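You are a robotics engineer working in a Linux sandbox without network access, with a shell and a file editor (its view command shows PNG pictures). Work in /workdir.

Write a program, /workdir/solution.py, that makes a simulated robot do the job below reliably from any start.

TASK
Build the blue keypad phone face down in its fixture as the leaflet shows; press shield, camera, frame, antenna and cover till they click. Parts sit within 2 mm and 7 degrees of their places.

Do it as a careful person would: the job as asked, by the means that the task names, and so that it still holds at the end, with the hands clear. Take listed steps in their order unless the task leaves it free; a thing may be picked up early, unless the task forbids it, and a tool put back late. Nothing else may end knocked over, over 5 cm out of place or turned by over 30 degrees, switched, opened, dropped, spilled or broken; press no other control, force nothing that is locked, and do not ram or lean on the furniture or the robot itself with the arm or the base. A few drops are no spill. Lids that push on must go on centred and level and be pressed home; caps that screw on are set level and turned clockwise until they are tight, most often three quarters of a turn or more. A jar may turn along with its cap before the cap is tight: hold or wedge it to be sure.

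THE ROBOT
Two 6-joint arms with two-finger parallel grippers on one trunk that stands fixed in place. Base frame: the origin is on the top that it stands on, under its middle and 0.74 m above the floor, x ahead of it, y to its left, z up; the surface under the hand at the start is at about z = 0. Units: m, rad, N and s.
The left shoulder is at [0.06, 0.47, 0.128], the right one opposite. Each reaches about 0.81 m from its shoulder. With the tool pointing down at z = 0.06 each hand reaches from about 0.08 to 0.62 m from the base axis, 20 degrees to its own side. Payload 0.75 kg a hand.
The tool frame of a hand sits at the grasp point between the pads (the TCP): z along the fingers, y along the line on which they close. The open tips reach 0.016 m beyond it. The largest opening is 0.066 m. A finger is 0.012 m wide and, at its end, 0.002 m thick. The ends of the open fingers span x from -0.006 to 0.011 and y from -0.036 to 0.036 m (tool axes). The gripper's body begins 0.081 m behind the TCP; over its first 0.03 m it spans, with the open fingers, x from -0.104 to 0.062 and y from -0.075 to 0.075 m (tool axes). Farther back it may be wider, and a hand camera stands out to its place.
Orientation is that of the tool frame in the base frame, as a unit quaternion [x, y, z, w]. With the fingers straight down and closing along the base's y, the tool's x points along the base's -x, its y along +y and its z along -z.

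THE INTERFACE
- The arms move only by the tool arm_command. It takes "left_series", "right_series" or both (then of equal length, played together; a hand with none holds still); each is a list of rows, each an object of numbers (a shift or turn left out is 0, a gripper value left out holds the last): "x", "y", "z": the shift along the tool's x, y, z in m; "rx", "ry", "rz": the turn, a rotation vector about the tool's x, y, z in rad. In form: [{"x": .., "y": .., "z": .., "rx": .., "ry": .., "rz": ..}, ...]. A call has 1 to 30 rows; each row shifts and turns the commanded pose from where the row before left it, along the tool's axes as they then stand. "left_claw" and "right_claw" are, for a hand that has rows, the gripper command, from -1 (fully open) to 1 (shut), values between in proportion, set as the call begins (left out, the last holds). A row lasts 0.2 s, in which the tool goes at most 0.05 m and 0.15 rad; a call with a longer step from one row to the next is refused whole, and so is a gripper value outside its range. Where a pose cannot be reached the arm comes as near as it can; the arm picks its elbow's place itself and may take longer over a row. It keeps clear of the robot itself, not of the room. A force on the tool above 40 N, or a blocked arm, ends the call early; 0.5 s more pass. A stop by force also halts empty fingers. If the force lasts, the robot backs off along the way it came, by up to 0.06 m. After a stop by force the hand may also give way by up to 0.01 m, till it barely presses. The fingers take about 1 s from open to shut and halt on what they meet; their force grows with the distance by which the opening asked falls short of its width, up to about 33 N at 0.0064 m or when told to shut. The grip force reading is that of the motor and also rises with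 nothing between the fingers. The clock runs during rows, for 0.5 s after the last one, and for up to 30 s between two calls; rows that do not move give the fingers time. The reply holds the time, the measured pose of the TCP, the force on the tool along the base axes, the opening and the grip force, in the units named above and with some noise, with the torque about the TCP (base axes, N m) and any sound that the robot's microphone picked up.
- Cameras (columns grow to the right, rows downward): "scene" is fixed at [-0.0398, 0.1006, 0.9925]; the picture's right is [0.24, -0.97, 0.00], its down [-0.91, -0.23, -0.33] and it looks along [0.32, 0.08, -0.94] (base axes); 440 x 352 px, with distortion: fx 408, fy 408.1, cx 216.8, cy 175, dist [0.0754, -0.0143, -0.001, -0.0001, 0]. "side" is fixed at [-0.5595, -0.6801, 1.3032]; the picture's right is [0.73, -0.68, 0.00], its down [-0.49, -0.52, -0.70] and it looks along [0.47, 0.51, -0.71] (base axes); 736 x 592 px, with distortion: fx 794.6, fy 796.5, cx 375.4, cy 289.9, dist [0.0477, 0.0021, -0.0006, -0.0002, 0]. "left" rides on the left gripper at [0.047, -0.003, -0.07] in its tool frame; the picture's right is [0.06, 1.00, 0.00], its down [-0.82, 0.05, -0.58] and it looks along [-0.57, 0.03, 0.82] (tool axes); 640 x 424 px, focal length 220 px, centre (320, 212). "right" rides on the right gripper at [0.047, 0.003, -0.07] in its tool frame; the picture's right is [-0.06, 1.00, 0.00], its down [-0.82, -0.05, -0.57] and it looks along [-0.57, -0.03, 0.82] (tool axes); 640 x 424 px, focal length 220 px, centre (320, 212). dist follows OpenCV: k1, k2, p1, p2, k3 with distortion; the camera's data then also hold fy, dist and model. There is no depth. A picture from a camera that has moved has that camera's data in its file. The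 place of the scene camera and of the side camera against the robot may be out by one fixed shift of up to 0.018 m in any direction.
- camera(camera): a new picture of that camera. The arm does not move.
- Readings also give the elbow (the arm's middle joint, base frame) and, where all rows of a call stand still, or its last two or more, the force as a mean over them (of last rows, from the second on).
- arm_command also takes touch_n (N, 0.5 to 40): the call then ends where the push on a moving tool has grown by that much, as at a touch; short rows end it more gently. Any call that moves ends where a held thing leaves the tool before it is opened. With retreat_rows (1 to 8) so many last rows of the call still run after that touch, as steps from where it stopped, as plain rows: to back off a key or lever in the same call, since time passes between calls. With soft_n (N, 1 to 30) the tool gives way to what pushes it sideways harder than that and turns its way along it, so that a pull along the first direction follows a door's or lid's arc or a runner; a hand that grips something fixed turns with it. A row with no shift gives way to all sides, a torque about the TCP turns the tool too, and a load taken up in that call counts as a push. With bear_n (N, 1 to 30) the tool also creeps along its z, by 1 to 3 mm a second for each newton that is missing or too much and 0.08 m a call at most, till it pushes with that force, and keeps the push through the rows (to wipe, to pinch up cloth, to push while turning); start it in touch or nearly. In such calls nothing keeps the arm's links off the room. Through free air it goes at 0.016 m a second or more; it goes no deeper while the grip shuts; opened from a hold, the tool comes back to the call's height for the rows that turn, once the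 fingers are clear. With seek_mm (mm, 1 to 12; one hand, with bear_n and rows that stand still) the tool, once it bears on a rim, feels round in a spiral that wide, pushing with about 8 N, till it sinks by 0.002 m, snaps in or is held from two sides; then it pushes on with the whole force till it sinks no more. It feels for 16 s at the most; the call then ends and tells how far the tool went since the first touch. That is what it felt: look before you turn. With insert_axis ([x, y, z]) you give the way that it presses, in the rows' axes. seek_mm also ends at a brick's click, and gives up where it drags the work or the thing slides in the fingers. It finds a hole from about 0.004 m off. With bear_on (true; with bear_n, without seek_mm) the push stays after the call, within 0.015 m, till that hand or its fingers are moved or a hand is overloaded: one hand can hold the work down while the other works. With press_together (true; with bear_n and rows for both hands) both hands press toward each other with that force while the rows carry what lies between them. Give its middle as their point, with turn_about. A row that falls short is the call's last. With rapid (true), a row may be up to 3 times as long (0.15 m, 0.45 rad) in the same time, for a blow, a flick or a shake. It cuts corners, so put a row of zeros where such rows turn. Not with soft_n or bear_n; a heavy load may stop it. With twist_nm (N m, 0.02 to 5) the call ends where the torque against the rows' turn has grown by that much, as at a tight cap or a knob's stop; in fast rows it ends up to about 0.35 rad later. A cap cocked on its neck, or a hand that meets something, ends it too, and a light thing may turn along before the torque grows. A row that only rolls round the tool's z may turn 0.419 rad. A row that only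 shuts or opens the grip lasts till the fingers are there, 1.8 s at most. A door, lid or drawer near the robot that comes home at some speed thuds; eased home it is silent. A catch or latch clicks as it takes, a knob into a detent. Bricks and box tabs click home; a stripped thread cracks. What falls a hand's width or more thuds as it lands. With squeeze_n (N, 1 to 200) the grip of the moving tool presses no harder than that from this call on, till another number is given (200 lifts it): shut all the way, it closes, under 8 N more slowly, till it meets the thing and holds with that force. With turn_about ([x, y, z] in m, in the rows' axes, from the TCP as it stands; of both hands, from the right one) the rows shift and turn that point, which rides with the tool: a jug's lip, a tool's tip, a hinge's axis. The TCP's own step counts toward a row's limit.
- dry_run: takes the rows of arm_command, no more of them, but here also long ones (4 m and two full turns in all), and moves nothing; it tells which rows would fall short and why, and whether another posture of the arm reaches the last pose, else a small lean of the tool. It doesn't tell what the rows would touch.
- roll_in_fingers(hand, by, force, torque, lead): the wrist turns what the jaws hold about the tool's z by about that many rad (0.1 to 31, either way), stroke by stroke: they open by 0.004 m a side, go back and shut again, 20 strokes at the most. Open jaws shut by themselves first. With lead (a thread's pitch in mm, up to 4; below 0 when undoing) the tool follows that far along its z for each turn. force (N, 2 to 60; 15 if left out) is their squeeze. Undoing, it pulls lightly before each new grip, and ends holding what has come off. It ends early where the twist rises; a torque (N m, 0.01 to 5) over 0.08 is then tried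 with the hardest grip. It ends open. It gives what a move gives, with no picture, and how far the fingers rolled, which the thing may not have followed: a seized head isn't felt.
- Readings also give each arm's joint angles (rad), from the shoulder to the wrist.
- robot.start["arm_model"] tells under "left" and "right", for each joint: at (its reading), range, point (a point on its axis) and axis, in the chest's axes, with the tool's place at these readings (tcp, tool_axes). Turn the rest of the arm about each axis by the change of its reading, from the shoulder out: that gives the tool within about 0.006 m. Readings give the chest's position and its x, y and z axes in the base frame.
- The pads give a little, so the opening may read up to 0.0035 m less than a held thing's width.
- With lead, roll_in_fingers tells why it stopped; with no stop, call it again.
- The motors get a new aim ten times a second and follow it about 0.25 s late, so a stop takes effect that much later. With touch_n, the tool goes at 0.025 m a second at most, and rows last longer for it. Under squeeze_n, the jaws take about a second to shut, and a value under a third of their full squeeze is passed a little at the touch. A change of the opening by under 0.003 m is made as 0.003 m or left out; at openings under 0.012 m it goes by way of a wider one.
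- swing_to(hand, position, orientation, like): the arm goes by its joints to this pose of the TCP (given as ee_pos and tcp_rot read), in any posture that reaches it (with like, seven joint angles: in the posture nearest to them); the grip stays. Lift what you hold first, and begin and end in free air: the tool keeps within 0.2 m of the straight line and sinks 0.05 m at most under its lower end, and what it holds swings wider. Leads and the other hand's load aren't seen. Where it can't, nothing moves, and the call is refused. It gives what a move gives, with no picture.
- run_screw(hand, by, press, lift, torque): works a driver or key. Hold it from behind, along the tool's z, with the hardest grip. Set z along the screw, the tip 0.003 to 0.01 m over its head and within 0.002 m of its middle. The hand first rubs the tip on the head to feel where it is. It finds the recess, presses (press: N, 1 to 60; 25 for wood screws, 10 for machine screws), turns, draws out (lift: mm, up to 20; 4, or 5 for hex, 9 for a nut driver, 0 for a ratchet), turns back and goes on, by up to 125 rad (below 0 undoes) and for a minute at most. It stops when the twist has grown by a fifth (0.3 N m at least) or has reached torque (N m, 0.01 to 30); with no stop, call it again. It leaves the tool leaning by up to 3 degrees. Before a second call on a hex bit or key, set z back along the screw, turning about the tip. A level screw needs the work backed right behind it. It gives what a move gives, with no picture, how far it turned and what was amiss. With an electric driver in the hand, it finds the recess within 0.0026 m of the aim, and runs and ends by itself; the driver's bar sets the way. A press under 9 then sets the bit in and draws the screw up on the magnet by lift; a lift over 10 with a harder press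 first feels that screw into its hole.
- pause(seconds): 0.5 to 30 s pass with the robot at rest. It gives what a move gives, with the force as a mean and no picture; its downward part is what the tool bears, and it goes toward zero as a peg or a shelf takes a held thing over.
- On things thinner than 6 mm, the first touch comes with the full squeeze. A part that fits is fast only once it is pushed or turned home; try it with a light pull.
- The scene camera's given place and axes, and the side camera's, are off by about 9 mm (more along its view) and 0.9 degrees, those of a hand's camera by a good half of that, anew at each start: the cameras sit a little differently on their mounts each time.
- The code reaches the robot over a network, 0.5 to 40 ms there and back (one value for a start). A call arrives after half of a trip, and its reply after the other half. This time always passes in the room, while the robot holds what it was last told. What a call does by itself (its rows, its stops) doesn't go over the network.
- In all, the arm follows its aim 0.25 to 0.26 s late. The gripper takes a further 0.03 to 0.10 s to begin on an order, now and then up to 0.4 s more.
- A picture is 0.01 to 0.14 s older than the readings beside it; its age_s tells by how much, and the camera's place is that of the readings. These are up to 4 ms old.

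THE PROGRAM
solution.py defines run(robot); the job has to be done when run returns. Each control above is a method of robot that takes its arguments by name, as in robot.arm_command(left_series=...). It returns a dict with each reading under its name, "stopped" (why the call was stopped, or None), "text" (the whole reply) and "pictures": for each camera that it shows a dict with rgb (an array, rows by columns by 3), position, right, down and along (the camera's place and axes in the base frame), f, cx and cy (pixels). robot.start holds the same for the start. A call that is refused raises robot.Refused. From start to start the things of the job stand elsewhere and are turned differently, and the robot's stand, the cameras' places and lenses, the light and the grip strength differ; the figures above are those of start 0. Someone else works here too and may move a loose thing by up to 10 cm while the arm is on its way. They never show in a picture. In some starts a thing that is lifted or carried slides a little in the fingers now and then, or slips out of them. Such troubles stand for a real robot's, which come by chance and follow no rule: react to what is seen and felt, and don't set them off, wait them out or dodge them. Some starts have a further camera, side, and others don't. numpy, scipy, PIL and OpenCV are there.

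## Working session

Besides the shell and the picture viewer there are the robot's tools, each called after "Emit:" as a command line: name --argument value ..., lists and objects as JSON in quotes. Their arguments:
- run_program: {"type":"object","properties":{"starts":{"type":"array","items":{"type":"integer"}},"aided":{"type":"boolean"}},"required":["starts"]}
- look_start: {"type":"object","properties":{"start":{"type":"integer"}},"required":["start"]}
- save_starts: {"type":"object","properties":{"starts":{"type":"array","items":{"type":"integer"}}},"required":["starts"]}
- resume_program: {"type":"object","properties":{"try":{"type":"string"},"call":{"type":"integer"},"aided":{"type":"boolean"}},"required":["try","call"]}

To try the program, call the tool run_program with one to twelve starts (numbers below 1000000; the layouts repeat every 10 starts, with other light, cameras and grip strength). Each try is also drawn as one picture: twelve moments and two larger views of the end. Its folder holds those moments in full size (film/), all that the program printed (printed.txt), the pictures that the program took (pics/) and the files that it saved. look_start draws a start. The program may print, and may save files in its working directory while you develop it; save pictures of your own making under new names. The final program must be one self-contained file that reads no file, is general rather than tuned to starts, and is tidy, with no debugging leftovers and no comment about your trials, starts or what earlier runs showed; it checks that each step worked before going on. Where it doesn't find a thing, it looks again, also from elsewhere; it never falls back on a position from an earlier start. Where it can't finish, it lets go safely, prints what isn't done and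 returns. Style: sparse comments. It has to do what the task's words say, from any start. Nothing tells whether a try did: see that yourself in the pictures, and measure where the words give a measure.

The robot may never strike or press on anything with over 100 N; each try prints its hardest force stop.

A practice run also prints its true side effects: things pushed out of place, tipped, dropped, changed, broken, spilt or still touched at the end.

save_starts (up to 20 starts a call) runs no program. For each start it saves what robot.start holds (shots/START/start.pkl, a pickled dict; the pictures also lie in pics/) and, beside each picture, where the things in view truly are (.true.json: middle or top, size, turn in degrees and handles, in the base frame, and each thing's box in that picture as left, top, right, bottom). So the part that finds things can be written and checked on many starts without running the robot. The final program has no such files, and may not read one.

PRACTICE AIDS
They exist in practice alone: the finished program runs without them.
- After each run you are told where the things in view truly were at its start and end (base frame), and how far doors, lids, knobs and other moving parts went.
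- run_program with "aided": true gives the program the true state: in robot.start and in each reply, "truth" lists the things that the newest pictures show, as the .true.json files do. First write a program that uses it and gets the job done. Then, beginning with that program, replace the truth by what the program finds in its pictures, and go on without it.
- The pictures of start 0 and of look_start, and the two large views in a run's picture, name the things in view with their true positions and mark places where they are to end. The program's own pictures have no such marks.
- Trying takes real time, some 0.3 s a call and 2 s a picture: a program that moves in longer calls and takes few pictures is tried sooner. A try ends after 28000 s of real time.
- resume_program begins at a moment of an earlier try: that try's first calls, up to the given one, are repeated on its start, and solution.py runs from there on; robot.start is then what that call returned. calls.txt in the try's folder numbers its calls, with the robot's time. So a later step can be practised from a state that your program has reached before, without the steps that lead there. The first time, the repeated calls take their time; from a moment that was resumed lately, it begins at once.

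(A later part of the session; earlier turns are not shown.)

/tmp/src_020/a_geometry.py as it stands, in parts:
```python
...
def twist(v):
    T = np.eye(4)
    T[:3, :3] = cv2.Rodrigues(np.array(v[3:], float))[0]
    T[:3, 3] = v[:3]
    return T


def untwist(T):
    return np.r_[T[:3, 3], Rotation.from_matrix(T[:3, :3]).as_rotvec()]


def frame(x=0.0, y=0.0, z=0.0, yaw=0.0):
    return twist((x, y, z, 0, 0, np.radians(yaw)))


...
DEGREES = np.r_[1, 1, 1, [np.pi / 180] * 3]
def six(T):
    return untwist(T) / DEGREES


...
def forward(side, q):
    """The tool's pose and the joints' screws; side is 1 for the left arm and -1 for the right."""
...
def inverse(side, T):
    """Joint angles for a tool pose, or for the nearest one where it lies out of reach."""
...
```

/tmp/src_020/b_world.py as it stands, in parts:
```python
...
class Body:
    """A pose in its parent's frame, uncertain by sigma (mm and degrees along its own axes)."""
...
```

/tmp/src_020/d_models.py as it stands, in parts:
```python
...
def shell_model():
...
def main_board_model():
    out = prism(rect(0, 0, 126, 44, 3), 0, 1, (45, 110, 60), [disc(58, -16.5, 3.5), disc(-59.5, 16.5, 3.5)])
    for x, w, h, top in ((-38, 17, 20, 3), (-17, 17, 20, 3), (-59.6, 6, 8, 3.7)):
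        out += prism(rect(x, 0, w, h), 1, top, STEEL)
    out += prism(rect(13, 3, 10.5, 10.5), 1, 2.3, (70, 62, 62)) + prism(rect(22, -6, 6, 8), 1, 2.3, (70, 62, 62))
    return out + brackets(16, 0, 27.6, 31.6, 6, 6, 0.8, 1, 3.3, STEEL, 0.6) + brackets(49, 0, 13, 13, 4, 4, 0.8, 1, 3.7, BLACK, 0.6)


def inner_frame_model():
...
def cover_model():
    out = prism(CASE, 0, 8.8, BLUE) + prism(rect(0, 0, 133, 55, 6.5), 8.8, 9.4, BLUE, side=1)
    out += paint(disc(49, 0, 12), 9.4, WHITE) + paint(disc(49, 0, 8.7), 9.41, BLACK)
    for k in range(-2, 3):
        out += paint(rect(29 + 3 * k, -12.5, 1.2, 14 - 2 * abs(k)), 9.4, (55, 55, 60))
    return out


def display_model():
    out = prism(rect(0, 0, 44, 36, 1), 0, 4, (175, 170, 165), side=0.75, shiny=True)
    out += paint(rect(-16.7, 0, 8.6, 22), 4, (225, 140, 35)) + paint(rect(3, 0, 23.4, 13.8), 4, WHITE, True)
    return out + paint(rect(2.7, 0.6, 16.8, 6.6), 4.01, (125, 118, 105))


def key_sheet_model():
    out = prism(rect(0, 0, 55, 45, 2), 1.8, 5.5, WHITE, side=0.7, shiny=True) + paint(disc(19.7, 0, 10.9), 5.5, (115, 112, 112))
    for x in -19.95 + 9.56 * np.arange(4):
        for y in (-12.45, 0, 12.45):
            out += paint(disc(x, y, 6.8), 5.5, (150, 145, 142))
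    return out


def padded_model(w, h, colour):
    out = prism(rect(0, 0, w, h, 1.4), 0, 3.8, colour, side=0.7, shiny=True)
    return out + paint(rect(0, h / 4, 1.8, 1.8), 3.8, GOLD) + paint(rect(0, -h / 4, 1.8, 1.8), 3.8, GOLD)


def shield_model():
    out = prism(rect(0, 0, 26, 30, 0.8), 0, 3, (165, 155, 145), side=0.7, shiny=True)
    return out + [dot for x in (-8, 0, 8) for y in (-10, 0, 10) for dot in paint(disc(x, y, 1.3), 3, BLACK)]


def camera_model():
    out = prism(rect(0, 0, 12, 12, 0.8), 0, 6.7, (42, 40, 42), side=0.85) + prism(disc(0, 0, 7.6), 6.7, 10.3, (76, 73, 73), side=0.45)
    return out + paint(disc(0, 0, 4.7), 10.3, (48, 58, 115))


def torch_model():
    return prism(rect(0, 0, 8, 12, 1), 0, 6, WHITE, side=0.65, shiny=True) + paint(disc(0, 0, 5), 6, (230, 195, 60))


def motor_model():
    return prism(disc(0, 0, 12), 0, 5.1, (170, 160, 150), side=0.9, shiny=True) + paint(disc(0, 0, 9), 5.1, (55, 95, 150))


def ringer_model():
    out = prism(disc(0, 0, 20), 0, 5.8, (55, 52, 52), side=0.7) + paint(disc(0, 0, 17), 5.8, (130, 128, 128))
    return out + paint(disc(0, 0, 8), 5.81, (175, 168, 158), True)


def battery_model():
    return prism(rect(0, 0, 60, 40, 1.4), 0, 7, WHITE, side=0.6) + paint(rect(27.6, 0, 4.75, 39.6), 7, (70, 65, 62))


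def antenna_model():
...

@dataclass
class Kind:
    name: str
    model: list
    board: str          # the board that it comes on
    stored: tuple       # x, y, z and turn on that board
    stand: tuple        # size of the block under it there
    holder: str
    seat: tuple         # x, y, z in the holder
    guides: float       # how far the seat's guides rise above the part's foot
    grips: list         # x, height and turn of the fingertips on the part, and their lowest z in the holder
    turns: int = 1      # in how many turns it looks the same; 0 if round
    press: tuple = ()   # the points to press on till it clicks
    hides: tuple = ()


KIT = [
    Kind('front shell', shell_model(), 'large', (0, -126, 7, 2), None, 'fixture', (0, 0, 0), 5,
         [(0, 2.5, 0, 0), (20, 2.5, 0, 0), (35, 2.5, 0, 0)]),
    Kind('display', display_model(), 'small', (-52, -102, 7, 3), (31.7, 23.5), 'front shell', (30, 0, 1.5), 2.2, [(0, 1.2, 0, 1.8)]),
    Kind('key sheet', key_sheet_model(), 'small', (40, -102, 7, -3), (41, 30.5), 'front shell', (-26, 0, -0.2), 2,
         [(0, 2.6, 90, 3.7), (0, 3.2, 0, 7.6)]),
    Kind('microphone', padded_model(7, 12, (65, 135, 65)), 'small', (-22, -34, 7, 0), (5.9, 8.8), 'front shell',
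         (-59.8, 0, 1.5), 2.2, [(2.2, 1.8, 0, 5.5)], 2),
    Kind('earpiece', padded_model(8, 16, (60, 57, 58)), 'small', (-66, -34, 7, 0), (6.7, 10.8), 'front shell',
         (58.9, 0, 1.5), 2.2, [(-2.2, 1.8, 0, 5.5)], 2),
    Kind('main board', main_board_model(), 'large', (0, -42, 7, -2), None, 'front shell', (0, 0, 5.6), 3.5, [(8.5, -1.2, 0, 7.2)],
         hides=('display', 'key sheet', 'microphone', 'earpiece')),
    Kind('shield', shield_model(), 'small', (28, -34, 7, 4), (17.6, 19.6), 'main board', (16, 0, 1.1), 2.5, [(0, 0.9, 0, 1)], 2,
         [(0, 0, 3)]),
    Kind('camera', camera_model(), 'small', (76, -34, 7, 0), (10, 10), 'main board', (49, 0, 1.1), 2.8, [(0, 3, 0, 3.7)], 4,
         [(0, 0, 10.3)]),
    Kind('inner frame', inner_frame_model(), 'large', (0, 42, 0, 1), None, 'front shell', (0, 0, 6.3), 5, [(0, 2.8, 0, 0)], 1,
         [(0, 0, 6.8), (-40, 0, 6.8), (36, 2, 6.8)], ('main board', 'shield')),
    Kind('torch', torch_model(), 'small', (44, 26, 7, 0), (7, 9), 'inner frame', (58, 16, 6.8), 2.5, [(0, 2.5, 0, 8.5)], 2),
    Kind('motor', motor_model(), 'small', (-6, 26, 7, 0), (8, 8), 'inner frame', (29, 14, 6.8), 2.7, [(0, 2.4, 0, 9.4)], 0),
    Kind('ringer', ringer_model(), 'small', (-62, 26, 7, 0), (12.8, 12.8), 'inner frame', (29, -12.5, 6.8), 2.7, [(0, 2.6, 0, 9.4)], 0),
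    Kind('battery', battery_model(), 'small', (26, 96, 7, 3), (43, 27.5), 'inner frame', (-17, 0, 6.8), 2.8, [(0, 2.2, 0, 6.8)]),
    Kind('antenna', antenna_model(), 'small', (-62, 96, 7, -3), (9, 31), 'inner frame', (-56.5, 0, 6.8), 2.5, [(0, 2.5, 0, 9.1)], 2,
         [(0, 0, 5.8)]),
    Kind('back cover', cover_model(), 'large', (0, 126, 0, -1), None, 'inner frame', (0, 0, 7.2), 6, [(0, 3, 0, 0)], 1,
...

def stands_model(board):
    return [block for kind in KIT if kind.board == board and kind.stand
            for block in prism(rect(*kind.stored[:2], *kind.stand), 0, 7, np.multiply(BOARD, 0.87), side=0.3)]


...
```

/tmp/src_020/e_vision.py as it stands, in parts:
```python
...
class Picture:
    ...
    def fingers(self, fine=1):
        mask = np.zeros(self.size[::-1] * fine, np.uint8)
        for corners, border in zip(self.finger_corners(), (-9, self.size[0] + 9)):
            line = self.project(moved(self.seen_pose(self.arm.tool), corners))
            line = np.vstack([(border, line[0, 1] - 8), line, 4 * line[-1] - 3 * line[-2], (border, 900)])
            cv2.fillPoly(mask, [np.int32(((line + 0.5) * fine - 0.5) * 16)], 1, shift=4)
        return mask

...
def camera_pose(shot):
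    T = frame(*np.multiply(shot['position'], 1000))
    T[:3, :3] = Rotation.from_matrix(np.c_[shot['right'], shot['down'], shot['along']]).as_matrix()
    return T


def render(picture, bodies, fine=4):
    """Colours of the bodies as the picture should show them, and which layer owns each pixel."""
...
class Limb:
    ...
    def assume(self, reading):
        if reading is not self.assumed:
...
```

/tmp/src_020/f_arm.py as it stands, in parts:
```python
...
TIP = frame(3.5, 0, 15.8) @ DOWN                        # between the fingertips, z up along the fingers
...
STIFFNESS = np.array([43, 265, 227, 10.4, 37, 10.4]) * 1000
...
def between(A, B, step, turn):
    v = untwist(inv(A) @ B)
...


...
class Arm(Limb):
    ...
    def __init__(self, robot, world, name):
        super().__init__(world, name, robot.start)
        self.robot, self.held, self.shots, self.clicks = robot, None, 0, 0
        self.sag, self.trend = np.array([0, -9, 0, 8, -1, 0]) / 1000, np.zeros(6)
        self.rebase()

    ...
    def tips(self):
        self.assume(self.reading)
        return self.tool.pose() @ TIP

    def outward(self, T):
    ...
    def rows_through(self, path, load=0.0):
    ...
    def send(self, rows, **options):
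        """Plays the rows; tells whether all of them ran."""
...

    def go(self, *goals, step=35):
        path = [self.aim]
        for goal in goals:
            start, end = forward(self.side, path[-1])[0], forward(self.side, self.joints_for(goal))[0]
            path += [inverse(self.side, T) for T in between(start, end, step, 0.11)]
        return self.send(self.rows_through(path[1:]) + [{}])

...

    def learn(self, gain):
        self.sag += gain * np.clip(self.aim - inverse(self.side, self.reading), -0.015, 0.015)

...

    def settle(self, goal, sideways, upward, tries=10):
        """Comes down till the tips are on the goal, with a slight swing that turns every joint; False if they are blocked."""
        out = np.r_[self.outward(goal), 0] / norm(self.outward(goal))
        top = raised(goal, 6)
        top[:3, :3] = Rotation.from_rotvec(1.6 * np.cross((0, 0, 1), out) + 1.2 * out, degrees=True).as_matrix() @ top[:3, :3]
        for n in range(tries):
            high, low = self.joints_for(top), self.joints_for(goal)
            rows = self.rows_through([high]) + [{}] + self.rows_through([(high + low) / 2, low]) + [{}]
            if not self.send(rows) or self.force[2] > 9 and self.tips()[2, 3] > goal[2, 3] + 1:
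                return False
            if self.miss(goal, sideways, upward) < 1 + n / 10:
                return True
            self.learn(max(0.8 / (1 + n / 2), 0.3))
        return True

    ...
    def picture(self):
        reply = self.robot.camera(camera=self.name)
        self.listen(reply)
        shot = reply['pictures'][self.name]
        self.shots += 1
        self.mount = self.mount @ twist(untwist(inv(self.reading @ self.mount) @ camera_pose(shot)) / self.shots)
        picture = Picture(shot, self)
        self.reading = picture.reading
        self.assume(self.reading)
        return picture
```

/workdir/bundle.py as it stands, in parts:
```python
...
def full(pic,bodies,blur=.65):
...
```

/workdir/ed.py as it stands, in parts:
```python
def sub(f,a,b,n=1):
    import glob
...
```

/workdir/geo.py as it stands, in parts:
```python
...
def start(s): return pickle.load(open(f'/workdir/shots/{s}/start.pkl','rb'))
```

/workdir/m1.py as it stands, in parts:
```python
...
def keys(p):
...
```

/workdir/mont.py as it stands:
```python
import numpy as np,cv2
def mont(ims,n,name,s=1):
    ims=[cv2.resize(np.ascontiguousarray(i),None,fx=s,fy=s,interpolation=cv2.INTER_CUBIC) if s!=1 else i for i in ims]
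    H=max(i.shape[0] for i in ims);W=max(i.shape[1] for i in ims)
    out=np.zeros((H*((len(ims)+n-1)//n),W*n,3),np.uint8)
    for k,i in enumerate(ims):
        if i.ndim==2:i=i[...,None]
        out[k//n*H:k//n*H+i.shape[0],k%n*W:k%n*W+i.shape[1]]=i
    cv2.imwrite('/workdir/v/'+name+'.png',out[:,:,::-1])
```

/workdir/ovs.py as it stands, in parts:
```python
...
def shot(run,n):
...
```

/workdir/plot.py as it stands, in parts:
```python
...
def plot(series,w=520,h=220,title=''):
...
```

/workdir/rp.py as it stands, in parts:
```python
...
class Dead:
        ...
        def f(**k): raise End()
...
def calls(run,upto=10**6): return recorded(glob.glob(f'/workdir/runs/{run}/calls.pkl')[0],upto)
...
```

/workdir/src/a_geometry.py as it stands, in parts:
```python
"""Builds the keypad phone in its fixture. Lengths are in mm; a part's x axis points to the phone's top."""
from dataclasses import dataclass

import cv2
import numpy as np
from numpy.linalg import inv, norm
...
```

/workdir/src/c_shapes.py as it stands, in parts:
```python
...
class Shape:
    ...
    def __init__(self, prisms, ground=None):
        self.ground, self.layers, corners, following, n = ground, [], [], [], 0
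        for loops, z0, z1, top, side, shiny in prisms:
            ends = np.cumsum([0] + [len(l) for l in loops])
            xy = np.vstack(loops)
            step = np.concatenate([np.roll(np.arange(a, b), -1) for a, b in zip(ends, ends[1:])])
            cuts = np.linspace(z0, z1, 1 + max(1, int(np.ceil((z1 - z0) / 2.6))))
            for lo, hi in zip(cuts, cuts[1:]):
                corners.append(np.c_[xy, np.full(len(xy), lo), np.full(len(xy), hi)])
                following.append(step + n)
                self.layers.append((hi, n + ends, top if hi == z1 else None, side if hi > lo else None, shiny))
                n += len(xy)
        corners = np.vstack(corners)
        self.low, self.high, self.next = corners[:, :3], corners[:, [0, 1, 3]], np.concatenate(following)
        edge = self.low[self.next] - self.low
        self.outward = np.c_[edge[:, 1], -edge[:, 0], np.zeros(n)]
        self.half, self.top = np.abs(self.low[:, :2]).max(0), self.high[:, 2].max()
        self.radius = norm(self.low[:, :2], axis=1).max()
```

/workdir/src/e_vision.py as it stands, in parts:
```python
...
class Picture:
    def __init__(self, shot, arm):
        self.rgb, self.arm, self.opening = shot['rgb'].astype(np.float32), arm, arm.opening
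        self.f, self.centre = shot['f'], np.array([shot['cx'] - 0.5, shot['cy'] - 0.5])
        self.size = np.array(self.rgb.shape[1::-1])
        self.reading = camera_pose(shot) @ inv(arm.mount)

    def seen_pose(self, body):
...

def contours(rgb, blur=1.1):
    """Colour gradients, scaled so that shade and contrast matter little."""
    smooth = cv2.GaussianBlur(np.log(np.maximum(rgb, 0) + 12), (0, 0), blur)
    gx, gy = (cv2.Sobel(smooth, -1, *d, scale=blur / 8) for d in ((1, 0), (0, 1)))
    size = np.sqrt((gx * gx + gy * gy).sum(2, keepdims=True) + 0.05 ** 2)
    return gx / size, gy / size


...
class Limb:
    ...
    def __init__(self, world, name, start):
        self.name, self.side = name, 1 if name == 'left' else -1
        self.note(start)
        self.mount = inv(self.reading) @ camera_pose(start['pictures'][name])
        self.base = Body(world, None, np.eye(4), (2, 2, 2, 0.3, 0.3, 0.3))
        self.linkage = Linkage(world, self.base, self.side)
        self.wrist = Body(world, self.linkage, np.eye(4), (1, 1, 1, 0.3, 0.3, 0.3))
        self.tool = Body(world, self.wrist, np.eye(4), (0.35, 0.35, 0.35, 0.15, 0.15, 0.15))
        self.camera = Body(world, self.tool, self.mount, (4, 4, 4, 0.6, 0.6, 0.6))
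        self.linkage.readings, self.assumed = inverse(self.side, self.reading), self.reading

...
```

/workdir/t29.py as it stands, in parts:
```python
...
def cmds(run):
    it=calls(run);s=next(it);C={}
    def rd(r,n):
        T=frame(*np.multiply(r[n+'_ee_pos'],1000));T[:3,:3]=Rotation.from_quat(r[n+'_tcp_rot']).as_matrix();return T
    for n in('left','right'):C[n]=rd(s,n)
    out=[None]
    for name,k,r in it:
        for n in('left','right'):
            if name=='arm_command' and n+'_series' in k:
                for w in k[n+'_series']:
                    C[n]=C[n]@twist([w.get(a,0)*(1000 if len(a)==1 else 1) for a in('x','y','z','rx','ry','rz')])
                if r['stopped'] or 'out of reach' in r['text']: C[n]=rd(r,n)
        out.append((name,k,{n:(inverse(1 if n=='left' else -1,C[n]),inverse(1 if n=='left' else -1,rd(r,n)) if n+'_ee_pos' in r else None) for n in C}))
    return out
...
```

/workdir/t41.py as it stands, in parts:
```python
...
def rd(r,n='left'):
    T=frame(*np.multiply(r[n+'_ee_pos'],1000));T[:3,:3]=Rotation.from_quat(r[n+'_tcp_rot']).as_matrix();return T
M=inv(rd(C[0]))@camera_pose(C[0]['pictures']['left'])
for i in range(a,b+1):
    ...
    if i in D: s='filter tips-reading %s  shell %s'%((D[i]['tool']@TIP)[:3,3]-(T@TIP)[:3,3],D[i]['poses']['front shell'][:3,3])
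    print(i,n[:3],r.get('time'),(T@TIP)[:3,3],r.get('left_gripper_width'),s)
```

```bash
cd /workdir; cat > t43.py <<'E'
from rp import *
import matplotlib; matplotlib.use('Agg'); import matplotlib.pyplot as plt
def rd(r,n):
    T=frame(*np.multiply(r[n+'_ee_pos'],1000));T[:3,:3]=Rotation.from_quat(r[n+'_tcp_rot']).as_matrix();return T
run=sys.argv[1]
last={};out=[]
for i,c in enumerate(calls(run)):
    if i==0:
        M={n:inv(rd(c,n))@camera_pose(c['pictures'][n]) for n in('left','right')}
        for n in M: last[n]=(c,0)
        continue
    n,k,r=c
    if n=='camera':
        a=k['camera']
        if i<12: print(i,[x for x in r.keys()],{x:y for x,y in r['pictures'][a].items() if x!='rgb'},r['text'])
        d=six(inv(rd(last[a][0],a)@M[a])@camera_pose(r['pictures'][a]))
        d2=six(camera_pose(r['pictures'][a])@inv(M[a]))-six(rd(last[a][0],a))
        e=six(inv(rd(last[a][0],a))@camera_pose(r['pictures'][a])@inv(M[a]))
        if a=='left': out.append((i,last[a][0][a+'_gripper_width']*1000,*e))
    elif n=='arm_command':
        for a in M:
            if a+'_series' in k: last[a]=(r,i)
out=np.array(out)
fig,ax=plt.subplots(3,2,figsize=(14,9))
for j in range(3):
    ax[j,0].plot(out[:,0],out[:,2+j],'.');ax[j,1].plot(out[:,1],out[:,2+j],'.')
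plt.savefig('/workdir/v/mount.png',dpi=70)
print(out[:,2:].mean(0),out[:,2:].std(0))
E
python -W ignore t43.py 020_start4
```

```text
Traceback (most recent call last):
  File "/workdir/t43.py", line 2, in <module>
    import matplotlib; matplotlib.use('Agg'); import matplotlib.pyplot as plt
    ^^^^^^^^^^^^^^^^^
ModuleNotFoundError: No module named 'matplotlib'
```

```bash
cd /workdir; cat plot.py | head -30; sed -i '2d' t43.py; python - <<'E'
s=open('/workdir/t43.py').read()
s=s[:s.index('fig,ax')]+'''for o in out[::4]: print(o)
print(out[:,2:].mean(0),out[:,2:].std(0))
'''
open('/workdir/t43.py','w').write(s)
E
python -W ignore t43.py 020_start4
```

```text
import numpy as np,cv2
COL=[(0,0,0),(255,0,0),(0,150,0),(0,0,255),(200,120,0),(200,0,200)]
def plot(series,w=520,h=220,title=''):
    im=np.full((h,w,3),255,np.uint8);a=np.concatenate([np.ravel(s) for s in series]);lo,hi=a.min(),a.max();hi+=1e-9
    for k,s in enumerate(series):
        p=np.int32(np.c_[30+np.arange(len(s))*(w-40)/max(len(s)-1,1),h-10-(np.array(s)-lo)/(hi-lo)*(h-30)])
        cv2.polylines(im,[p],False,COL[k%6],1)
        for x in p: cv2.circle(im,tuple(x),1,COL[k%6],-1)
    cv2.putText(im,'%s  [%.1f %.1f]'%(title,lo,hi),(5,14),0,.45,(0,0,0),1);return im
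3 ['stopped', 'text', 'taken', 'truth', 'pictures'] {'position': array([0.3 , 0.23, 0.28]), 'right': array([ 1.  ,  0.07, -0.  ]), 'down': array([ 0.06, -0.81,  0.58]), 'along': array([ 0.03, -0.58, -0.81]), 'f': 220.4, 'cx': 320.0, 'cy': 212.0, 'age_s': 0.041} taken
6 ['stopped', 'text', 'taken', 'truth', 'pictures'] {'position': array([0.3 , 0.21, 0.22]), 'right': array([1.  , 0.05, 0.02]), 'down': array([ 0.03, -0.81,  0.59]), 'along': array([ 0.05, -0.59, -0.81]), 'f': 220.4, 'cx': 320.0, 'cy': 212.0, 'age_s': 0.053} taken
9 ['stopped', 'text', 'taken', 'truth', 'pictures'] {'position': array([0.26, 0.21, 0.17]), 'right': array([ 0.65,  0.76, -0.02]), 'down': array([ 0.51, -0.43,  0.75]), 'along': array([ 0.56, -0.5 , -0.66]), 'f': 220.4, 'cx': 320.0, 'cy': 212.0, 'age_s': 0.036} taken
[ 3.   66.    0.15 -1.84  0.26 -0.08  0.2   0.03]
[15.   25.5  -0.66 -2.42  0.16  0.02  0.22 -0.  ]
[46.   65.5   0.58 -1.77 -0.1  -0.08  0.14 -0.02]
[59.   58.2   0.34 -1.45  0.15 -0.07  0.1   0.08]
[71.   35.1  -0.06 -1.3  -0.49 -0.06  0.01  0.04]
[84.   66.    0.55 -1.45 -0.2  -0.17  0.13 -0.08]
[115.    54.3   -0.4   -0.17  -0.2    0.08   0.11  -0.01]
[126.    54.3   -0.45  -0.04   0.06  -0.08   0.03   0.06]
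[138.    65.3   -0.23  -0.05  -0.19  -0.08  -0.1    0.03]
[150.    54.3   -0.39  -0.08   0.14  -0.02   0.06  -0.01]
[161.    57.2    0.5   -1.28  -0.17  -0.11   0.06   0.01]
[194.    11.2    0.43  -2.     0.26   0.01   0.25   0.09]
[204.    11.2    0.31  -1.74   0.25  -0.14   0.22  -0.02]
[217.    26.     0.39  -1.66   0.13  -0.1    0.1    0.06]
[231.    65.5    0.66  -1.18   0.1   -0.06   0.08   0.02]
[243.    43.4    0.32  -1.34  -0.05  -0.06   0.13  -0.01]
[257.    66.     0.2   -1.2    0.03  -0.03   0.18   0.  ]
[289.    29.4    0.25  -1.77   0.4   -0.07   0.2    0.06]
[302.    66.     0.34  -1.51  -0.16  -0.07   0.02  -0.01]
[341.    22.1    0.48  -1.91   0.13  -0.07   0.12  -0.07]
[356.    11.2    0.    -1.54   0.03  -0.09   0.16   0.02]
[374.    66.     0.46  -1.52   0.27  -0.11   0.12   0.01]
[387.    55.4   -0.18  -1.52   0.35  -0.1    0.13   0.03]
[428.    22.1    0.48  -1.38   0.2   -0.06   0.04   0.03]
[440.    11.2    0.17  -1.74   0.29  -0.07   0.22  -0.05]
[476.    22.1    0.31  -1.6    0.16  -0.04   0.04   0.06]
[493.    65.8    0.37  -1.3    0.38  -0.12   0.11  -0.  ]
[526.    18.7    0.19  -1.69   0.13  -0.2    0.09   0.04]
[539.    66.     0.27  -1.19   0.05  -0.14   0.11  -0.  ]
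[571.    39.3    0.33  -1.63   0.05  -0.05   0.08   0.04]
[585.    50.2    0.12  -1.72   0.11  -0.05   0.1    0.06]
[597.    39.3    0.33  -1.8    0.22  -0.07   0.17  -0.03]
[632.    51.     0.06  -1.9    0.09  -0.07   0.14   0.11]
[648.    66.     0.02  -1.33  -0.06  -0.13  -0.     0.02]
[665.    66.     0.13  -1.45  -0.02  -0.13   0.1   -0.02]
[680.    58.5    0.27  -1.36   0.28  -0.02   0.14  -0.04]
[ 0.21 -1.38  0.07 -0.08  0.11  0.01] [0.26 0.54 0.2  0.05 0.06 0.05]
```

```bash
cd /workdir; cat > t44.py <<'E'
from rp import *
from scipy.optimize import least_squares
def rd(r,n):
    T=frame(*np.multiply(r[n+'_ee_pos'],1000));T[:3,:3]=Rotation.from_quat(r[n+'_tcp_rot']).as_matrix();return T
for run in sys.argv[1:]:
  last={};D={'left':[],'right':[]}
  for i,c in enumerate(calls(run)):
    if i==0:
        M={n:inv(rd(c,n))@camera_pose(c['pictures'][n]) for n in('left','right')}
        for n in M: last[n]=c
        continue
    n,k,r=c
    if n=='camera':
        a=k['camera'];D[a].append((i,rd(last[a],a),camera_pose(r['pictures'][a]),last[a][a+'_joint angles'],last[a][a+'_gripper_width']))
    elif n=='arm_command':
        for a in M:
            if a+'_series' in k: last[a]=r
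  for a in D:
    def res(p):
        o=[]
        for i,R,C,q,w in D[a]:
            R2=R.copy();R2[:3,3]+=p[:3];R2[:3,:3]=twist(p[:6]*DEGREES)[:3,:3]@R[:3,:3]
            o.append(six(inv(R2)@C@inv(M[a]@twist(p[6:]*DEGREES))))
        return np.array(o)
    s=least_squares(lambda p:np.r_[(res(p)*[1,1,1,3,3,3]).ravel(),.05*p],np.zeros(12))
    print(run,a,len(D[a]),'B',s.x[:6],'M',six(M[a]@twist(s.x[6:]*DEGREES)),'res',res(s.x).std(0))
    side=1 if a=='left' else -1
    F=[forward(side,np.delete(q,2))[0] for i,R,C,q,w in D[a]]
    e=np.array([R[:3,3]-f[:3,3] for f,(i,R,C,q,w) in zip(F,D[a])]);print('   reading-FK',e.mean(0),e.std(0))
    e=np.array([(C@inv(M[a]@twist(s.x[6:]*DEGREES)))[:3,3]-f[:3,3] for f,(i,R,C,q,w) in zip(F,D[a])]);print('   cam-FK',e.mean(0),e.std(0))
    if a=='left':
        from plot import plot
        r=res(s.x);mont([plot([r[:,j]],title=run+str(j)) for j in range(3)],3,'mount_'+run)
E
python -W ignore t44.py 020_start4 020_start3 020_start7
```

```text
020_start4 left 144 B [-0.66  1.06  0.07  0.03 -0.09  0.04] M [ 47.23  -2.77 -69.9  -28.08 -26.43  83.63] res [0.17 0.14 0.19 0.05 0.05 0.05]
   reading-FK [-0.19  0.23 -0.01] [0.31 0.26 0.34]
   cam-FK [-0.85  1.29  0.06] [0.3  0.26 0.36]
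020_start4 right 52 B [ 1.    0.01 -0.81  0.05 -0.1  -0.03] M [ 47.31   2.81 -70.19 -26.88 -28.5   90.15] res [0.17 0.15 0.15 0.05 0.05 0.04]
   reading-FK [-0.16 -0.3  -0.07] [0.31 0.26 0.35]
   cam-FK [ 0.84 -0.29 -0.88] [0.3  0.25 0.35]
020_start3 left 129 B [-0.86  0.71 -0.04 -0.06 -0.06 -0.05] M [ 47.23  -2.85 -70.03 -28.09 -26.44  83.61] res [0.15 0.17 0.16 0.05 0.05 0.05]
   reading-FK [-0.16  0.22  0.  ] [0.31 0.26 0.34]
   cam-FK [-1.02  0.93 -0.04] [0.3  0.25 0.33]
020_start3 right 31 B [ 1.07  0.04 -0.43 -0.04 -0.1   0.04] M [ 47.27   2.93 -69.76 -26.85 -28.5   90.28] res [0.16 0.16 0.17 0.04 0.04 0.04]
   reading-FK [-0.19 -0.23  0.05] [0.27 0.18 0.35]
   cam-FK [ 0.88 -0.19 -0.39] [0.28 0.26 0.38]
020_start7 left 99 B [-0.88 -0.66  0.03 -0.06 -0.13  0.05] M [ 47.28  -2.75 -69.99 -28.05 -26.46  83.64] res [0.15 0.15 0.17 0.05 0.04 0.05]
   reading-FK [-0.2   0.19 -0.02] [0.3  0.25 0.38]
   cam-FK [-1.08 -0.47  0.01] [0.29 0.27 0.38]
020_start7 right 41 B [ 0.23  0.72 -0.59 -0.05 -0.11  0.05] M [ 47.19   2.89 -69.94 -26.89 -28.54  90.22] res [0.15 0.18 0.17 0.04 0.06 0.05]
   reading-FK [-0.1  -0.31 -0.04] [0.34 0.25 0.28]
   cam-FK [ 0.13  0.41 -0.63] [0.31 0.26 0.28]
```

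```bash
cd /workdir; python - <<'E'
s=open('/workdir/t44.py').read()
s=s[:s.index("    side=1 if")]+'''    r=res(s.x);k=np.argsort(-norm(r[:,:3],axis=1))[:3];print('   worst',[(D[a][j][0],np.round(r[j],2).tolist()) for j in k])
'''
open('/workdir/t44.py','w').write(s)
E
python -W ignore t44.py 020_start1 020_start2 020_start6 017_start5 | cut -c1-260
```

```text
020_start1 left 44 B [-0.1  -0.86  0.04  0.07 -0.04 -0.01] M [ 47.31  -2.81 -69.9  -28.05 -26.44  83.66] res [0.14 0.13 0.15 0.04 0.04 0.04]
   worst [(15, [0.05, 0.08, -0.44, -0.03, 0.01, -0.05]), (84, [-0.43, -0.12, 0.0, 0.04, 0.01, -0.08]), (139, [-0.18, 0.27, -0.19, 0.05, -0.03, -0.1])]
020_start1 right 5 B [-0.55  0.66 -0.6   0.12 -0.07  0.09] M [ 47.25   2.65 -70.15 -26.81 -28.54  90.35] res [0.09 0.1  0.08 0.02 0.02 0.05]
   worst [(32, [-0.1, 0.14, -0.13, -0.01, 0.02, -0.0]), (26, [0.15, -0.09, 0.05, 0.03, 0.03, 0.07]), (35, [0.04, -0.12, -0.04, -0.03, -0.0, -0.07])]
020_start2 left 78 B [-0.24  1.28 -0.1   0.06 -0.03 -0.02] M [ 47.26  -2.9  -70.01 -28.07 -26.45  83.66] res [0.15 0.13 0.15 0.04 0.05 0.05]
   worst [(261, [0.44, -0.02, 0.28, 0.09, 0.1, -0.05]), (125, [0.09, -0.27, 0.44, 0.07, 0.01, -0.02]), (171, [-0.38, 0.3, 0.18, 0.04, -0.07, -0.03])]
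020_start2 right 51 B [ 0.86 -0.28 -0.67  0.06 -0.03 -0.02] M [ 47.31   2.82 -70.06 -26.87 -28.54  90.24] res [0.15 0.15 0.15 0.04 0.06 0.05]
   worst [(95, [0.28, -0.32, 0.36, -0.03, -0.01, 0.03]), (308, [0.4, -0.06, 0.05, -0.01, -0.14, -0.05]), (298, [-0.04, 0.38, 0.03, -0.0, -0.01, 0.01])]
020_start6 left 146 B [-0.27 -1.16  0.03 -0.09  0.08 -0.1 ] M [ 47.26  -2.88 -69.97 -28.09 -26.46  83.61] res [0.14 0.16 0.15 0.04 0.05 0.04]
   worst [(301, [0.32, -0.51, -0.15, -0.0, -0.02, 0.02]), (6, [-0.11, 0.5, -0.11, -0.03, 0.02, -0.04]), (442, [-0.45, 0.11, 0.18, -0.07, 0.02, 0.04])]
020_start6 right 33 B [-0.69  0.45 -0.56 -0.07  0.08 -0.03] M [ 47.19   2.8  -69.88 -26.84 -28.53  90.28] res [0.15 0.16 0.14 0.05 0.05 0.05]
   worst [(374, [0.26, -0.39, 0.1, 0.09, 0.02, -0.04]), (240, [0.39, -0.18, -0.11, 0.01, 0.02, -0.04]), (503, [-0.18, 0.25, 0.31, 0.08, 0.05, 0.06])]
017_start5 left 134 B [ 0.62  0.41 -0.09  0.01  0.03  0.02] M [ 47.29  -2.8  -70.07 -28.05 -26.46  83.64] res [0.15 0.16 0.15 0.05 0.05 0.05]
   worst [(178, [-0.08, 0.47, 0.27, 0.03, 0.07, -0.01]), (740, [0.21, -0.43, -0.06, -0.05, -0.06, -0.01]), (493, [0.29, 0.34, 0.04, -0.03, 0.08, 0.01])]
017_start5 right 39 B [-0.4  -0.97 -1.03 -0.02  0.14  0.07] M [ 46.73   2.71 -70.32 -26.83 -28.65  90.24] res [0.15 0.16 0.18 0.04 0.04 0.05]
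   worst [(604, [-0.19, 0.11, 0.4, 0.01, 0.04, 0.01]), (502, [0.14, -0.1, 0.41, -0.03, 0.02, 0.02]), (349, [-0.21, 0.21, -0.34, -0.11, 0.0, 0.11])]
```

```bash
cd /workdir; grep -l "ident" t*.py; cat t36.py; cat t40.py; cat ed.py; cat t39.py
```

```text
t32.py
t33.py
t34.py
t35.py
t36.py
t37.py
import pickle,numpy as np,cv2,sys
from mont import mont
np.set_printoptions(precision=2,suppress=True,linewidth=200)
X=[x for x in pickle.load(open('ident.pkl','rb')) if x['dist']<230 and (x['pos'] and x['m']>0 or x['off']>0.5) and x['seen']>12]
def feat(x,W=3,er=3):
    m=cv2.erode(np.uint8(x['own']>0),np.ones((er,er),np.uint8))>0;tot=m.sum();m&=x['free']
    if m.sum()<8 or m.sum()<.5*tot: return 0,1,0
    I=np.log(x['rgb'][m]+15);M=np.log(cv2.GaussianBlur(x['col'],(0,0),.65)[m]+15)
    sp=lambda A:(A.mean(1,keepdims=True),A-A.mean(1,keepdims=True))
    (gi,ci),(gm,cm)=sp(I),sp(M);ci=ci-(.03,0,-.03)
    a=np.c_[gi-gi.mean(),W*ci];b=np.c_[gm-gm.mean(),W*cm]
    ncc=(a*b).sum()/np.sqrt((a*a).sum()*(b*b).sum())
    return ncc,np.sqrt(((ci-cm)**2).sum(1).mean()),np.corrcoef(gi[:,0],gm[:,0])[0,1]
for x in X: x['f']=feat(x,float(sys.argv[1]),int(sys.argv[2]))
rows=[]
for n in sorted({x['name'] for x in X}):
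    p=np.array([(*x['f'],x['f'][0]*x['m']) for x in X if x['name']==n and x['pos'] and x['f'][0]]);q=np.array([(*x['f'],x['f'][0]*x['m']) for x in X if x['name']==n and not x['pos']])
    print('%-10s'%n,len(p),len(q),'ncc',np.percentile(p[:,0],[0,15,50]),np.percentile(q[:,0],[50,90,100]),'chroma',np.percentile(p[:,1],[50,100]),np.percentile(q[:,1],[0,10,50]),'prod',np.percentile(p[:,3],[0,15,50]),np.percentile(q[:,3],[50,90,100]))
for n in ['camera','earpiece','microphone','motor','torch','ringer','shield','display']:
    p=sorted([x for x in X if x['name']==n and x['pos'] and x['f'][0]],key=lambda x:x['f'][0]*x['m'])[:7];q=sorted([x for x in X if x['name']==n and not x['pos']],key=lambda x:-x['f'][0]*x['m'])[:7]
    for grp in(p,q):
      for i in range(7):
        if i<len(grp):
            x=grp[i];im=cv2.resize(np.uint8(255*(x['rgb']/255)**.7),(110,110),interpolation=cv2.INTER_CUBIC);cv2.putText(im,'%.2f %.2f'%(x['m'],x['f'][0]),(2,12),0,.45,(255,0,255),1)
        else: im=np.zeros((110,110,3),np.uint8)
        rows.append(im)
mont(rows,14,'a')
exec(open('t37.py').read().split("names=sorted")[0])
for n in sorted({x['name'] for x in Y}):
    def sc(x):
        l=max(feat(x,.2,.5,.1),0);w=x['seen']/(x['seen']+400);return x['m']*x['seen']/(x['seen']+6)*(w+(1-w)*l)**2
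    p=np.array([sc(x) for x in Y if x['name']==n and x['pos']]);q=np.array([sc(x) for x in Y if x['name']==n and not x['pos']])
    print('%-10s'%n,np.percentile(p,[0,15,50]),np.percentile(q,[50,90,100]))
def sub(f,a,b,n=1):
    import glob
    p=glob.glob(f'/workdir/src/{f}*.py')[0] if len(f)==1 else '/workdir/'+f
    s=open(p).read();assert s.count(a)>=1,('missing',a[:60]);assert n==0 or s.count(a)==n,('count',s.count(a),a[:60]);open(p,'w').write(s.replace(a,b))
from rp import *
old=Job.side_views;rows=[]
def sv(job,part):
    pics=old(job,part);holder,seat=job.seat_of(part)
    if part.distance(holder.pose()@seat)<6:
        s0=job.world.snapshot();job.quiet+=1
        part.put(holder,seat,np.zeros(6));part.loosen_by(2,2,1.5,*np.full(3,1+60/part.shape.radius))
        job.agree(pics,part,WIDE[:-1]);m=job.agree(pics,part,WIDE[-1:]);t=job.left.robot.truth.get(TN[part.kind.name])
        print('%-8s'%part.kind.name[:8],'d %.2f m %.2f'%(part.distance(holder.pose()@seat),m),np.round(six(inv(holder.pose()@seat)@part.pose()),1),'TILT' if t and t['tilt']>1 else '',flush=True)
        job.quiet-=1;job.world.restore(s0)
    return pics
Job.side_views=sv
def script(job):
    job.begin()
    for p in job.parts.values(): job.install(p)
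for run in sys.argv[1:]: replay(*(lambda r,n:(r,script,int(n)))(*run.split(':')))
```

```bash
cd /workdir; grep -n "own" t32.py t33.py t34.py t35.py | cut -c1-260 | head; sed -n 1,40p t34.py | cut -c1-240
```

```text
t33.py:7:    col,own,c,lay=render(pic,[b]);h,wd=own.shape
t33.py:9:    out.append(dict(run=run,k=k,name=name,pos=pos,m=m,seen=seen,col=col,own=own,rgb=rgb,free=free,d=d,lean=lean(pose),z=pose[2,3],lit=np.percentile(pic.rgb.reshape(-1,3),[50,75],axis=0),arm=L['arm'],all=np.log(pic.rgb+10).mean((0,1))))
t35.py:10:    col,own,c,lay=render(pic,bs,1);h,wd=own.shape;rgb=pic.rgb[c[1]:c[1]+h,c[0]:c[0]+wd]
t35.py:11:    ok=(own>0)&(pic.fingers()[c[1]:c[1]+h,c[0]:c[0]+wd]==0)&(rgb.max(2)<250)
import pickle,numpy as np,cv2
from mont import mont
X=pickle.load(open('ident.pkl','rb'));import collections
names=sorted({x['name'] for x in X})
for n in names:
    p=[x['m'] for x in X if x['name']==n and x['pos']];q=[x['m'] for x in X if x['name']==n and not x['pos']]
    print(n,len(p),np.round(np.percentile(p,[0,10,50]),2) if p else '',len(q),np.round(np.percentile(q,[50,90,100]),2) if q else '')
rows=[]
for n in ['camera','earpiece','microphone','motor','torch','ringer','shield']:
    p=sorted([x for x in X if x['name']==n and x['pos']],key=lambda x:x['m'])[:7];q=sorted([x for x in X if x['name']==n and not x['pos']],key=lambda x:-x['m'])[:7]
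    for grp in(p,q):
      for i in range(7):
        if i<len(grp):
            x=grp[i];im=cv2.resize(np.uint8(255*(x['rgb']/255)**.7),(120,120),interpolation=cv2.INTER_CUBIC);cv2.putText(im,'%d %.2f'%(x['pos'],x['m']),(2,12),0,.45,(255,0,255),1)
        else: im=np.zeros((120,120,3),np.uint8)
        rows.append(im)
mont(rows,14,'a')
```

```bash
cd /workdir; cat > /tmp/e1.py <<'E'
import sys; sys.path.insert(0,'/workdir')
from ed import sub
# --- readings
sub('e',"        self.rgb, self.arm, self.opening = shot['rgb'].astype(np.float32), arm, arm.opening\n","        self.rgb, self.arm, self.reading, self.opening = shot['rgb'].astype(np.float32), arm, arm.reading, arm.opening\n")
sub('e',"        self.reading = camera_pose(shot) @ inv(arm.mount)\n","")
sub('e',"        self.mount = inv(self.reading) @ camera_pose(start['pictures'][name])\n","")
sub('e',"Body(world, self.tool, self.mount, (4,","Body(world, self.tool, inv(self.reading) @ camera_pose(start['pictures'][name]), (4,")
sub('f',"""        shot = reply['pictures'][self.name]
        self.shots += 1
        self.mount = self.mount @ twist(untwist(inv(self.reading @ self.mount) @ camera_pose(shot)) / self.shots)
        picture = Picture(shot, self)
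        self.reading = picture.reading
        self.assume(self.reading)
        return picture
""","""        self.assume(self.reading)
        return Picture(reply['pictures'][self.name], self)
""")
sub('f',"self.robot, self.held, self.shots, self.clicks = robot, None, 0, 0","self.robot, self.held, self.clicks = robot, None, 0")
# --- likeness
sub('e',"def contours(rgb",'''def likeness(picture, body):
    """How well the picture's colours agree with the body's, from 0 to 1."""
    picture.arm.assume(picture.reading)
    colours, owner, (u, v), _ = render(picture, [body])
    window = slice(v, v + owner.shape[0]), slice(u, u + owner.shape[1])
    inside = cv2.erode(np.uint8(owner > 0), np.ones((3, 3), np.uint8)) > picture.fingers()[window]
    if inside.sum() < 8:
        return 0.0
    features = []
    for image, cast in ((picture.rgb[window], (0.03, 0, -0.03)), (cv2.GaussianBlur(colours, (0, 0), 0.65), 0)):
        values = np.log(image[inside] + 15) - cast
        grey = values.mean(1, keepdims=True)
        tint = values - grey
        feature = np.c_[tint - tint.mean(0) / 2, (grey - grey.mean()) / 5, np.full(len(grey), 0.1)].ravel()
        features.append(feature / norm(feature))
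    return max(features[0] @ features[1], 0.0)


def contours(rgb''')
# --- surface
sub('c',"""        self.radius = norm(self.low[:, :2], axis=1).max()
""",'''        self.radius = norm(self.low[:, :2], axis=1).max()

    @cached_property
    def surface(self):
        """Points on the upper faces, half a millimetre apart."""
        half = int(2 * self.radius) + 2
        heights = np.full((2 * half + 1,) * 2, -np.inf, np.float32)
        for z, ends, top, _, _ in sorted(self.layers, key=lambda layer: layer[0]):
            if top:
                corners = np.int32((2 * self.high[ends[0]:ends[-1], :2] + half) * 16)
                cv2.fillPoly(heights, np.split(corners, ends[1:-1] - ends[0]), float(z), shift=4)
        v, u = np.nonzero(np.isfinite(heights))
        return np.c_[(u - half) / 2, (v - half) / 2, heights[v, u]]
''')
sub('a',"from dataclasses import dataclass\n","from dataclasses import dataclass\nfrom functools import cached_property\nfrom itertools import product\n")
# --- kit
sub('d',"'front shell', (0, 0, 5.6), 3.5, [(8.5, -1.2, 0, 7.2)],\n         hides=('display', 'key sheet', 'microphone', 'earpiece')),",
 "'front shell', (0, 0, 6),\n         [(8.5, -1.2, 0, 7.2), (-17, 1.3, 0, 0)], hides=('display', 'key sheet', 'microphone', 'earpiece')),")
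E
python /tmp/e1.py; python - <<'E'
import re
p='/workdir/src/d_models.py';s=open(p).read()
i=s.index('@dataclass');j=s.index('def stands_model')
s=s[:i]+'''@dataclass
class Kind:
    name: str
    model: list
    board: str          # the board that it comes on
    stored: tuple       # x, y, z and turn on that board
    stand: tuple        # size of the block under it there
    holder: str
    seat: tuple         # x, y, z in the holder
    grips: list         # x, height and turn of the fingertips on the part, and their lowest z in the holder
    turns: int = 1      # in how many turns it looks the same; 0 if round
    press: tuple = ()   # the points to press on till it clicks
    hides: tuple = ()


def along_case(height):
    return [(x, height, 0, 0) for x in (0, 18, -18, 35, -35)]


KIT = [
    Kind('front shell', shell_model(), 'large', (0, -126, 7, 2), None, 'fixture', (0, 0, 0), along_case(2.5)),
    Kind('display', display_model(), 'small', (-52, -102, 7, 3), (31.7, 23.5), 'front shell', (30, 0, 1.5), [(0, 1.2, 0, 1.8)]),
    Kind('key sheet', key_sheet_model(), 'small', (40, -102, 7, -3), (41, 30.5), 'front shell', (-26, 0, -0.2),
         [(0, 2.6, 90, 3.7), (0, 3.2, 0, 7.6)]),
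    Kind('microphone', padded_model(7, 12, (65, 135, 65)), 'small', (-22, -34, 7, 0), (5.9, 8.8), 'front shell',
         (-59.8, 0, 1.5), [(2.2, 1.8, 0, 5.5)], 2),
    Kind('earpiece', padded_model(8, 16, (60, 57, 58)), 'small', (-66, -34, 7, 0), (6.7, 10.8), 'front shell',
         (58.9, 0, 1.5), [(-2.2, 1.8, 0, 5.5)], 2),
    Kind('main board', main_board_model(), 'large', (0, -42, 7, -2), None, 'front shell', (0, 0, 6),
         [(8.5, -1.2, 0, 7.2), (-17, 1.3, 0, 0)], hides=('display', 'key sheet', 'microphone', 'earpiece')),
    Kind('shield', shield_model(), 'small', (28, -34, 7, 4), (17.6, 19.6), 'main board', (16, 0, 1.1), [(0, 0.9, 0, 1)], 2,
         [(0, 0, 3)]),
    Kind('camera', camera_model(), 'small', (76, -34, 7, 0), (10, 10), 'main board', (49, 0, 1.1), [(0, 3, 0, 3.7)], 4,
         [(0, 0, 10.3)]),
    Kind('inner frame', inner_frame_model(), 'large', (0, 42, 0, 1), None, 'front shell', (0, 0, 6.3), along_case(2.8), 1,
         [(0, 0, 6.8), (-40, 0, 6.8), (36, 2, 6.8)], ('main board', 'shield')),
    Kind('torch', torch_model(), 'small', (44, 26, 7, 0), (7, 9), 'inner frame', (58, 16, 6.8), [(0, 2.5, 0, 8.5)], 2),
    Kind('motor', motor_model(), 'small', (-6, 26, 7, 0), (8, 8), 'inner frame', (29, 14, 6.8), [(0, 2.4, 0, 9.4)], 0),
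    Kind('ringer', ringer_model(), 'small', (-62, 26, 7, 0), (12.8, 12.8), 'inner frame', (29, -12.5, 6.8), [(0, 2.6, 0, 9.4)], 0),
    Kind('battery', battery_model(), 'small', (26, 96, 7, 3), (43, 27.5), 'inner frame', (-17, 0, 6.8), [(0, 2.2, 0, 6.8)]),
    Kind('antenna', antenna_model(), 'small', (-62, 96, 7, -3), (9, 31), 'inner frame', (-56.5, 0, 6.8), [(0, 2.5, 0, 9.1)], 2,
         [(0, 0, 5.8)]),
    Kind('back cover', cover_model(), 'large', (0, 126, 0, -1), None, 'inner frame', (0, 0, 7.2), along_case(3), 1,
         [(0, 0, 9.4), (-40, 0, 9.4), (36, 0, 9.4)], ('torch', 'motor', 'ringer', 'battery', 'antenna')),
]


'''+s[j:]
open(p,'w').write(s)

p='/workdir/src/f_arm.py';s=open(p).read()
i=s.index('    def go(self');j=s.index('    def learn(self')
s=s[:i]+'''    def load(self, force):
        """How far the soft joints must be aimed beyond their place for the tips to press straight down."""
        T, screws = forward(self.side, self.aim)
        down = np.array([0, 0, -force])
        return screws.T @ np.r_[down, np.cross((T @ TIP)[:3, 3], down)] / STIFFNESS

    def go(self, *goals, step=35, force=0):
        path = [self.aim]
        for end in map(self.joints_for, goals):
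            if abs(end[5] - path[-1][5]) > 1.5:
                path += [np.r_[path[-1][:5], roll] for roll in np.linspace(path[-1][5], end[5], 5)[1:]]
            line = between(forward(self.side, path[-1])[0], forward(self.side, end)[0], step, 0.11)
            path += [inverse(self.side, T) for T in line]
        return self.send(self.rows_through(path[1:], self.load(force)) + [{}])

    def push(self, force):
        load = self.load(force)
        self.trend = np.sign(load) * (np.abs(load) > 1e-3)
        return self.send(self.rows_through([self.aim], load) + [{}] * 3)

'''+s[j:]
s=s.replace("def settle(self, goal, sideways, upward, tries=10):","def settle(self, goal, sideways, upward, tries=10, gain=0.8):").replace("self.learn(max(0.8 / (1 + n / 2), 0.3))","self.learn(max(gain / (1 + n / 2), 0.3))")
open(p,'w').write(s)
E
grep -n "def rows_through" -A12 src/f_arm.py
```

```text
66:    def rows_through(self, path, load=0.0):
67-        rows = []
68-        for q in path:
69-            self.trend = np.where(np.abs(q - self.aim) > 3e-4, np.sign(q - self.aim), self.trend)
70-            self.aim = q
71-            lead = self.sag + PLAY * self.trend + load
72-            lead[1] += max(norm(self.outward(forward(self.side, q)[0])) - 400, 0) * (2.5 * self.trend[1] - 5) / 1e5
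73-            for T in between(self.command, forward(self.side, q + lead)[0], 49, 0.148):
74-                rows.append(row(self.command, T))
75-                self.command = T
76-        return rows
77-
78-    def listen(self, reply):
```

```bash
cd /workdir; ls shots | tr '\n' ' '; python - <<'E'
import json,glob
for s in range(10):
    T={}
    for f in glob.glob(f'shots/{s}/**/*.true.json',recursive=True):
        d=json.load(open(f));d=d if isinstance(d,list) else d.get('things',d.get('truth'))
        for t in d: T[t['name']]=t
    if s==0: print(list(T))
    print(s,' | '.join('%s %s %s'%(n[:8],[round(x*1000) for x in T[n].get('centre',T[n].get('top',[0,0]))[:2]],T[n].get('yaw')) for n in T if any(k in n for k in('fixture','board','display','camera m','leaflet','tray')) and 'green' not in n))
E
```

```text
0 1 10 11 12 13 14 15 16 17 18 19 2 3 4 5 6 7 8 9 ['front shell', 'green main board', 'display module', 'key sheet', 'earpiece', 'microphone', 'ringer speaker', 'vibration motor', 'torch lamp', 'white battery', 'shield can', 'camera module', 'inner frame', 'antenna block', 'back cover', 'parts board']
0 display  [109, 8] -88.0 | camera m [175, -121] -91.0 | parts bo [211, -45] -91.0
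1 display  [226, -75] -57.0 | camera m [349, -152] -60.0 | parts bo [340, -69] -60.0
2 display  [159, -67] -74.0 | camera m [254, -176] -77.0 | parts bo [270, -94] -77.0
3 display  [231, 47] -113.0 | camera m [236, -98] -116.0 | parts bo [300, -45] -116.0
4 display  [227, -57] -82.0 | camera m [306, -178] -85.0 | parts bo [333, -99] -85.0
5 display  [246, 24] -90.0 | camera m [306, -108] -93.0 | parts bo [345, -34] -93.0
6 display  [169, 27] -108.0 | camera m [186, -117] -111.0 | parts bo [245, -58] -111.0
7 display  [179, -46] -90.0 | camera m [240, -178] -93.0 | parts bo [278, -104] -93.0
8 display  [207, -31] -98.0 | camera m [249, -170] -101.0 | parts bo [297, -102] -101.0
9 display  [224, -45] -69.0 | camera m [329, -145] -72.0 | parts bo [337, -62] -72.0
```

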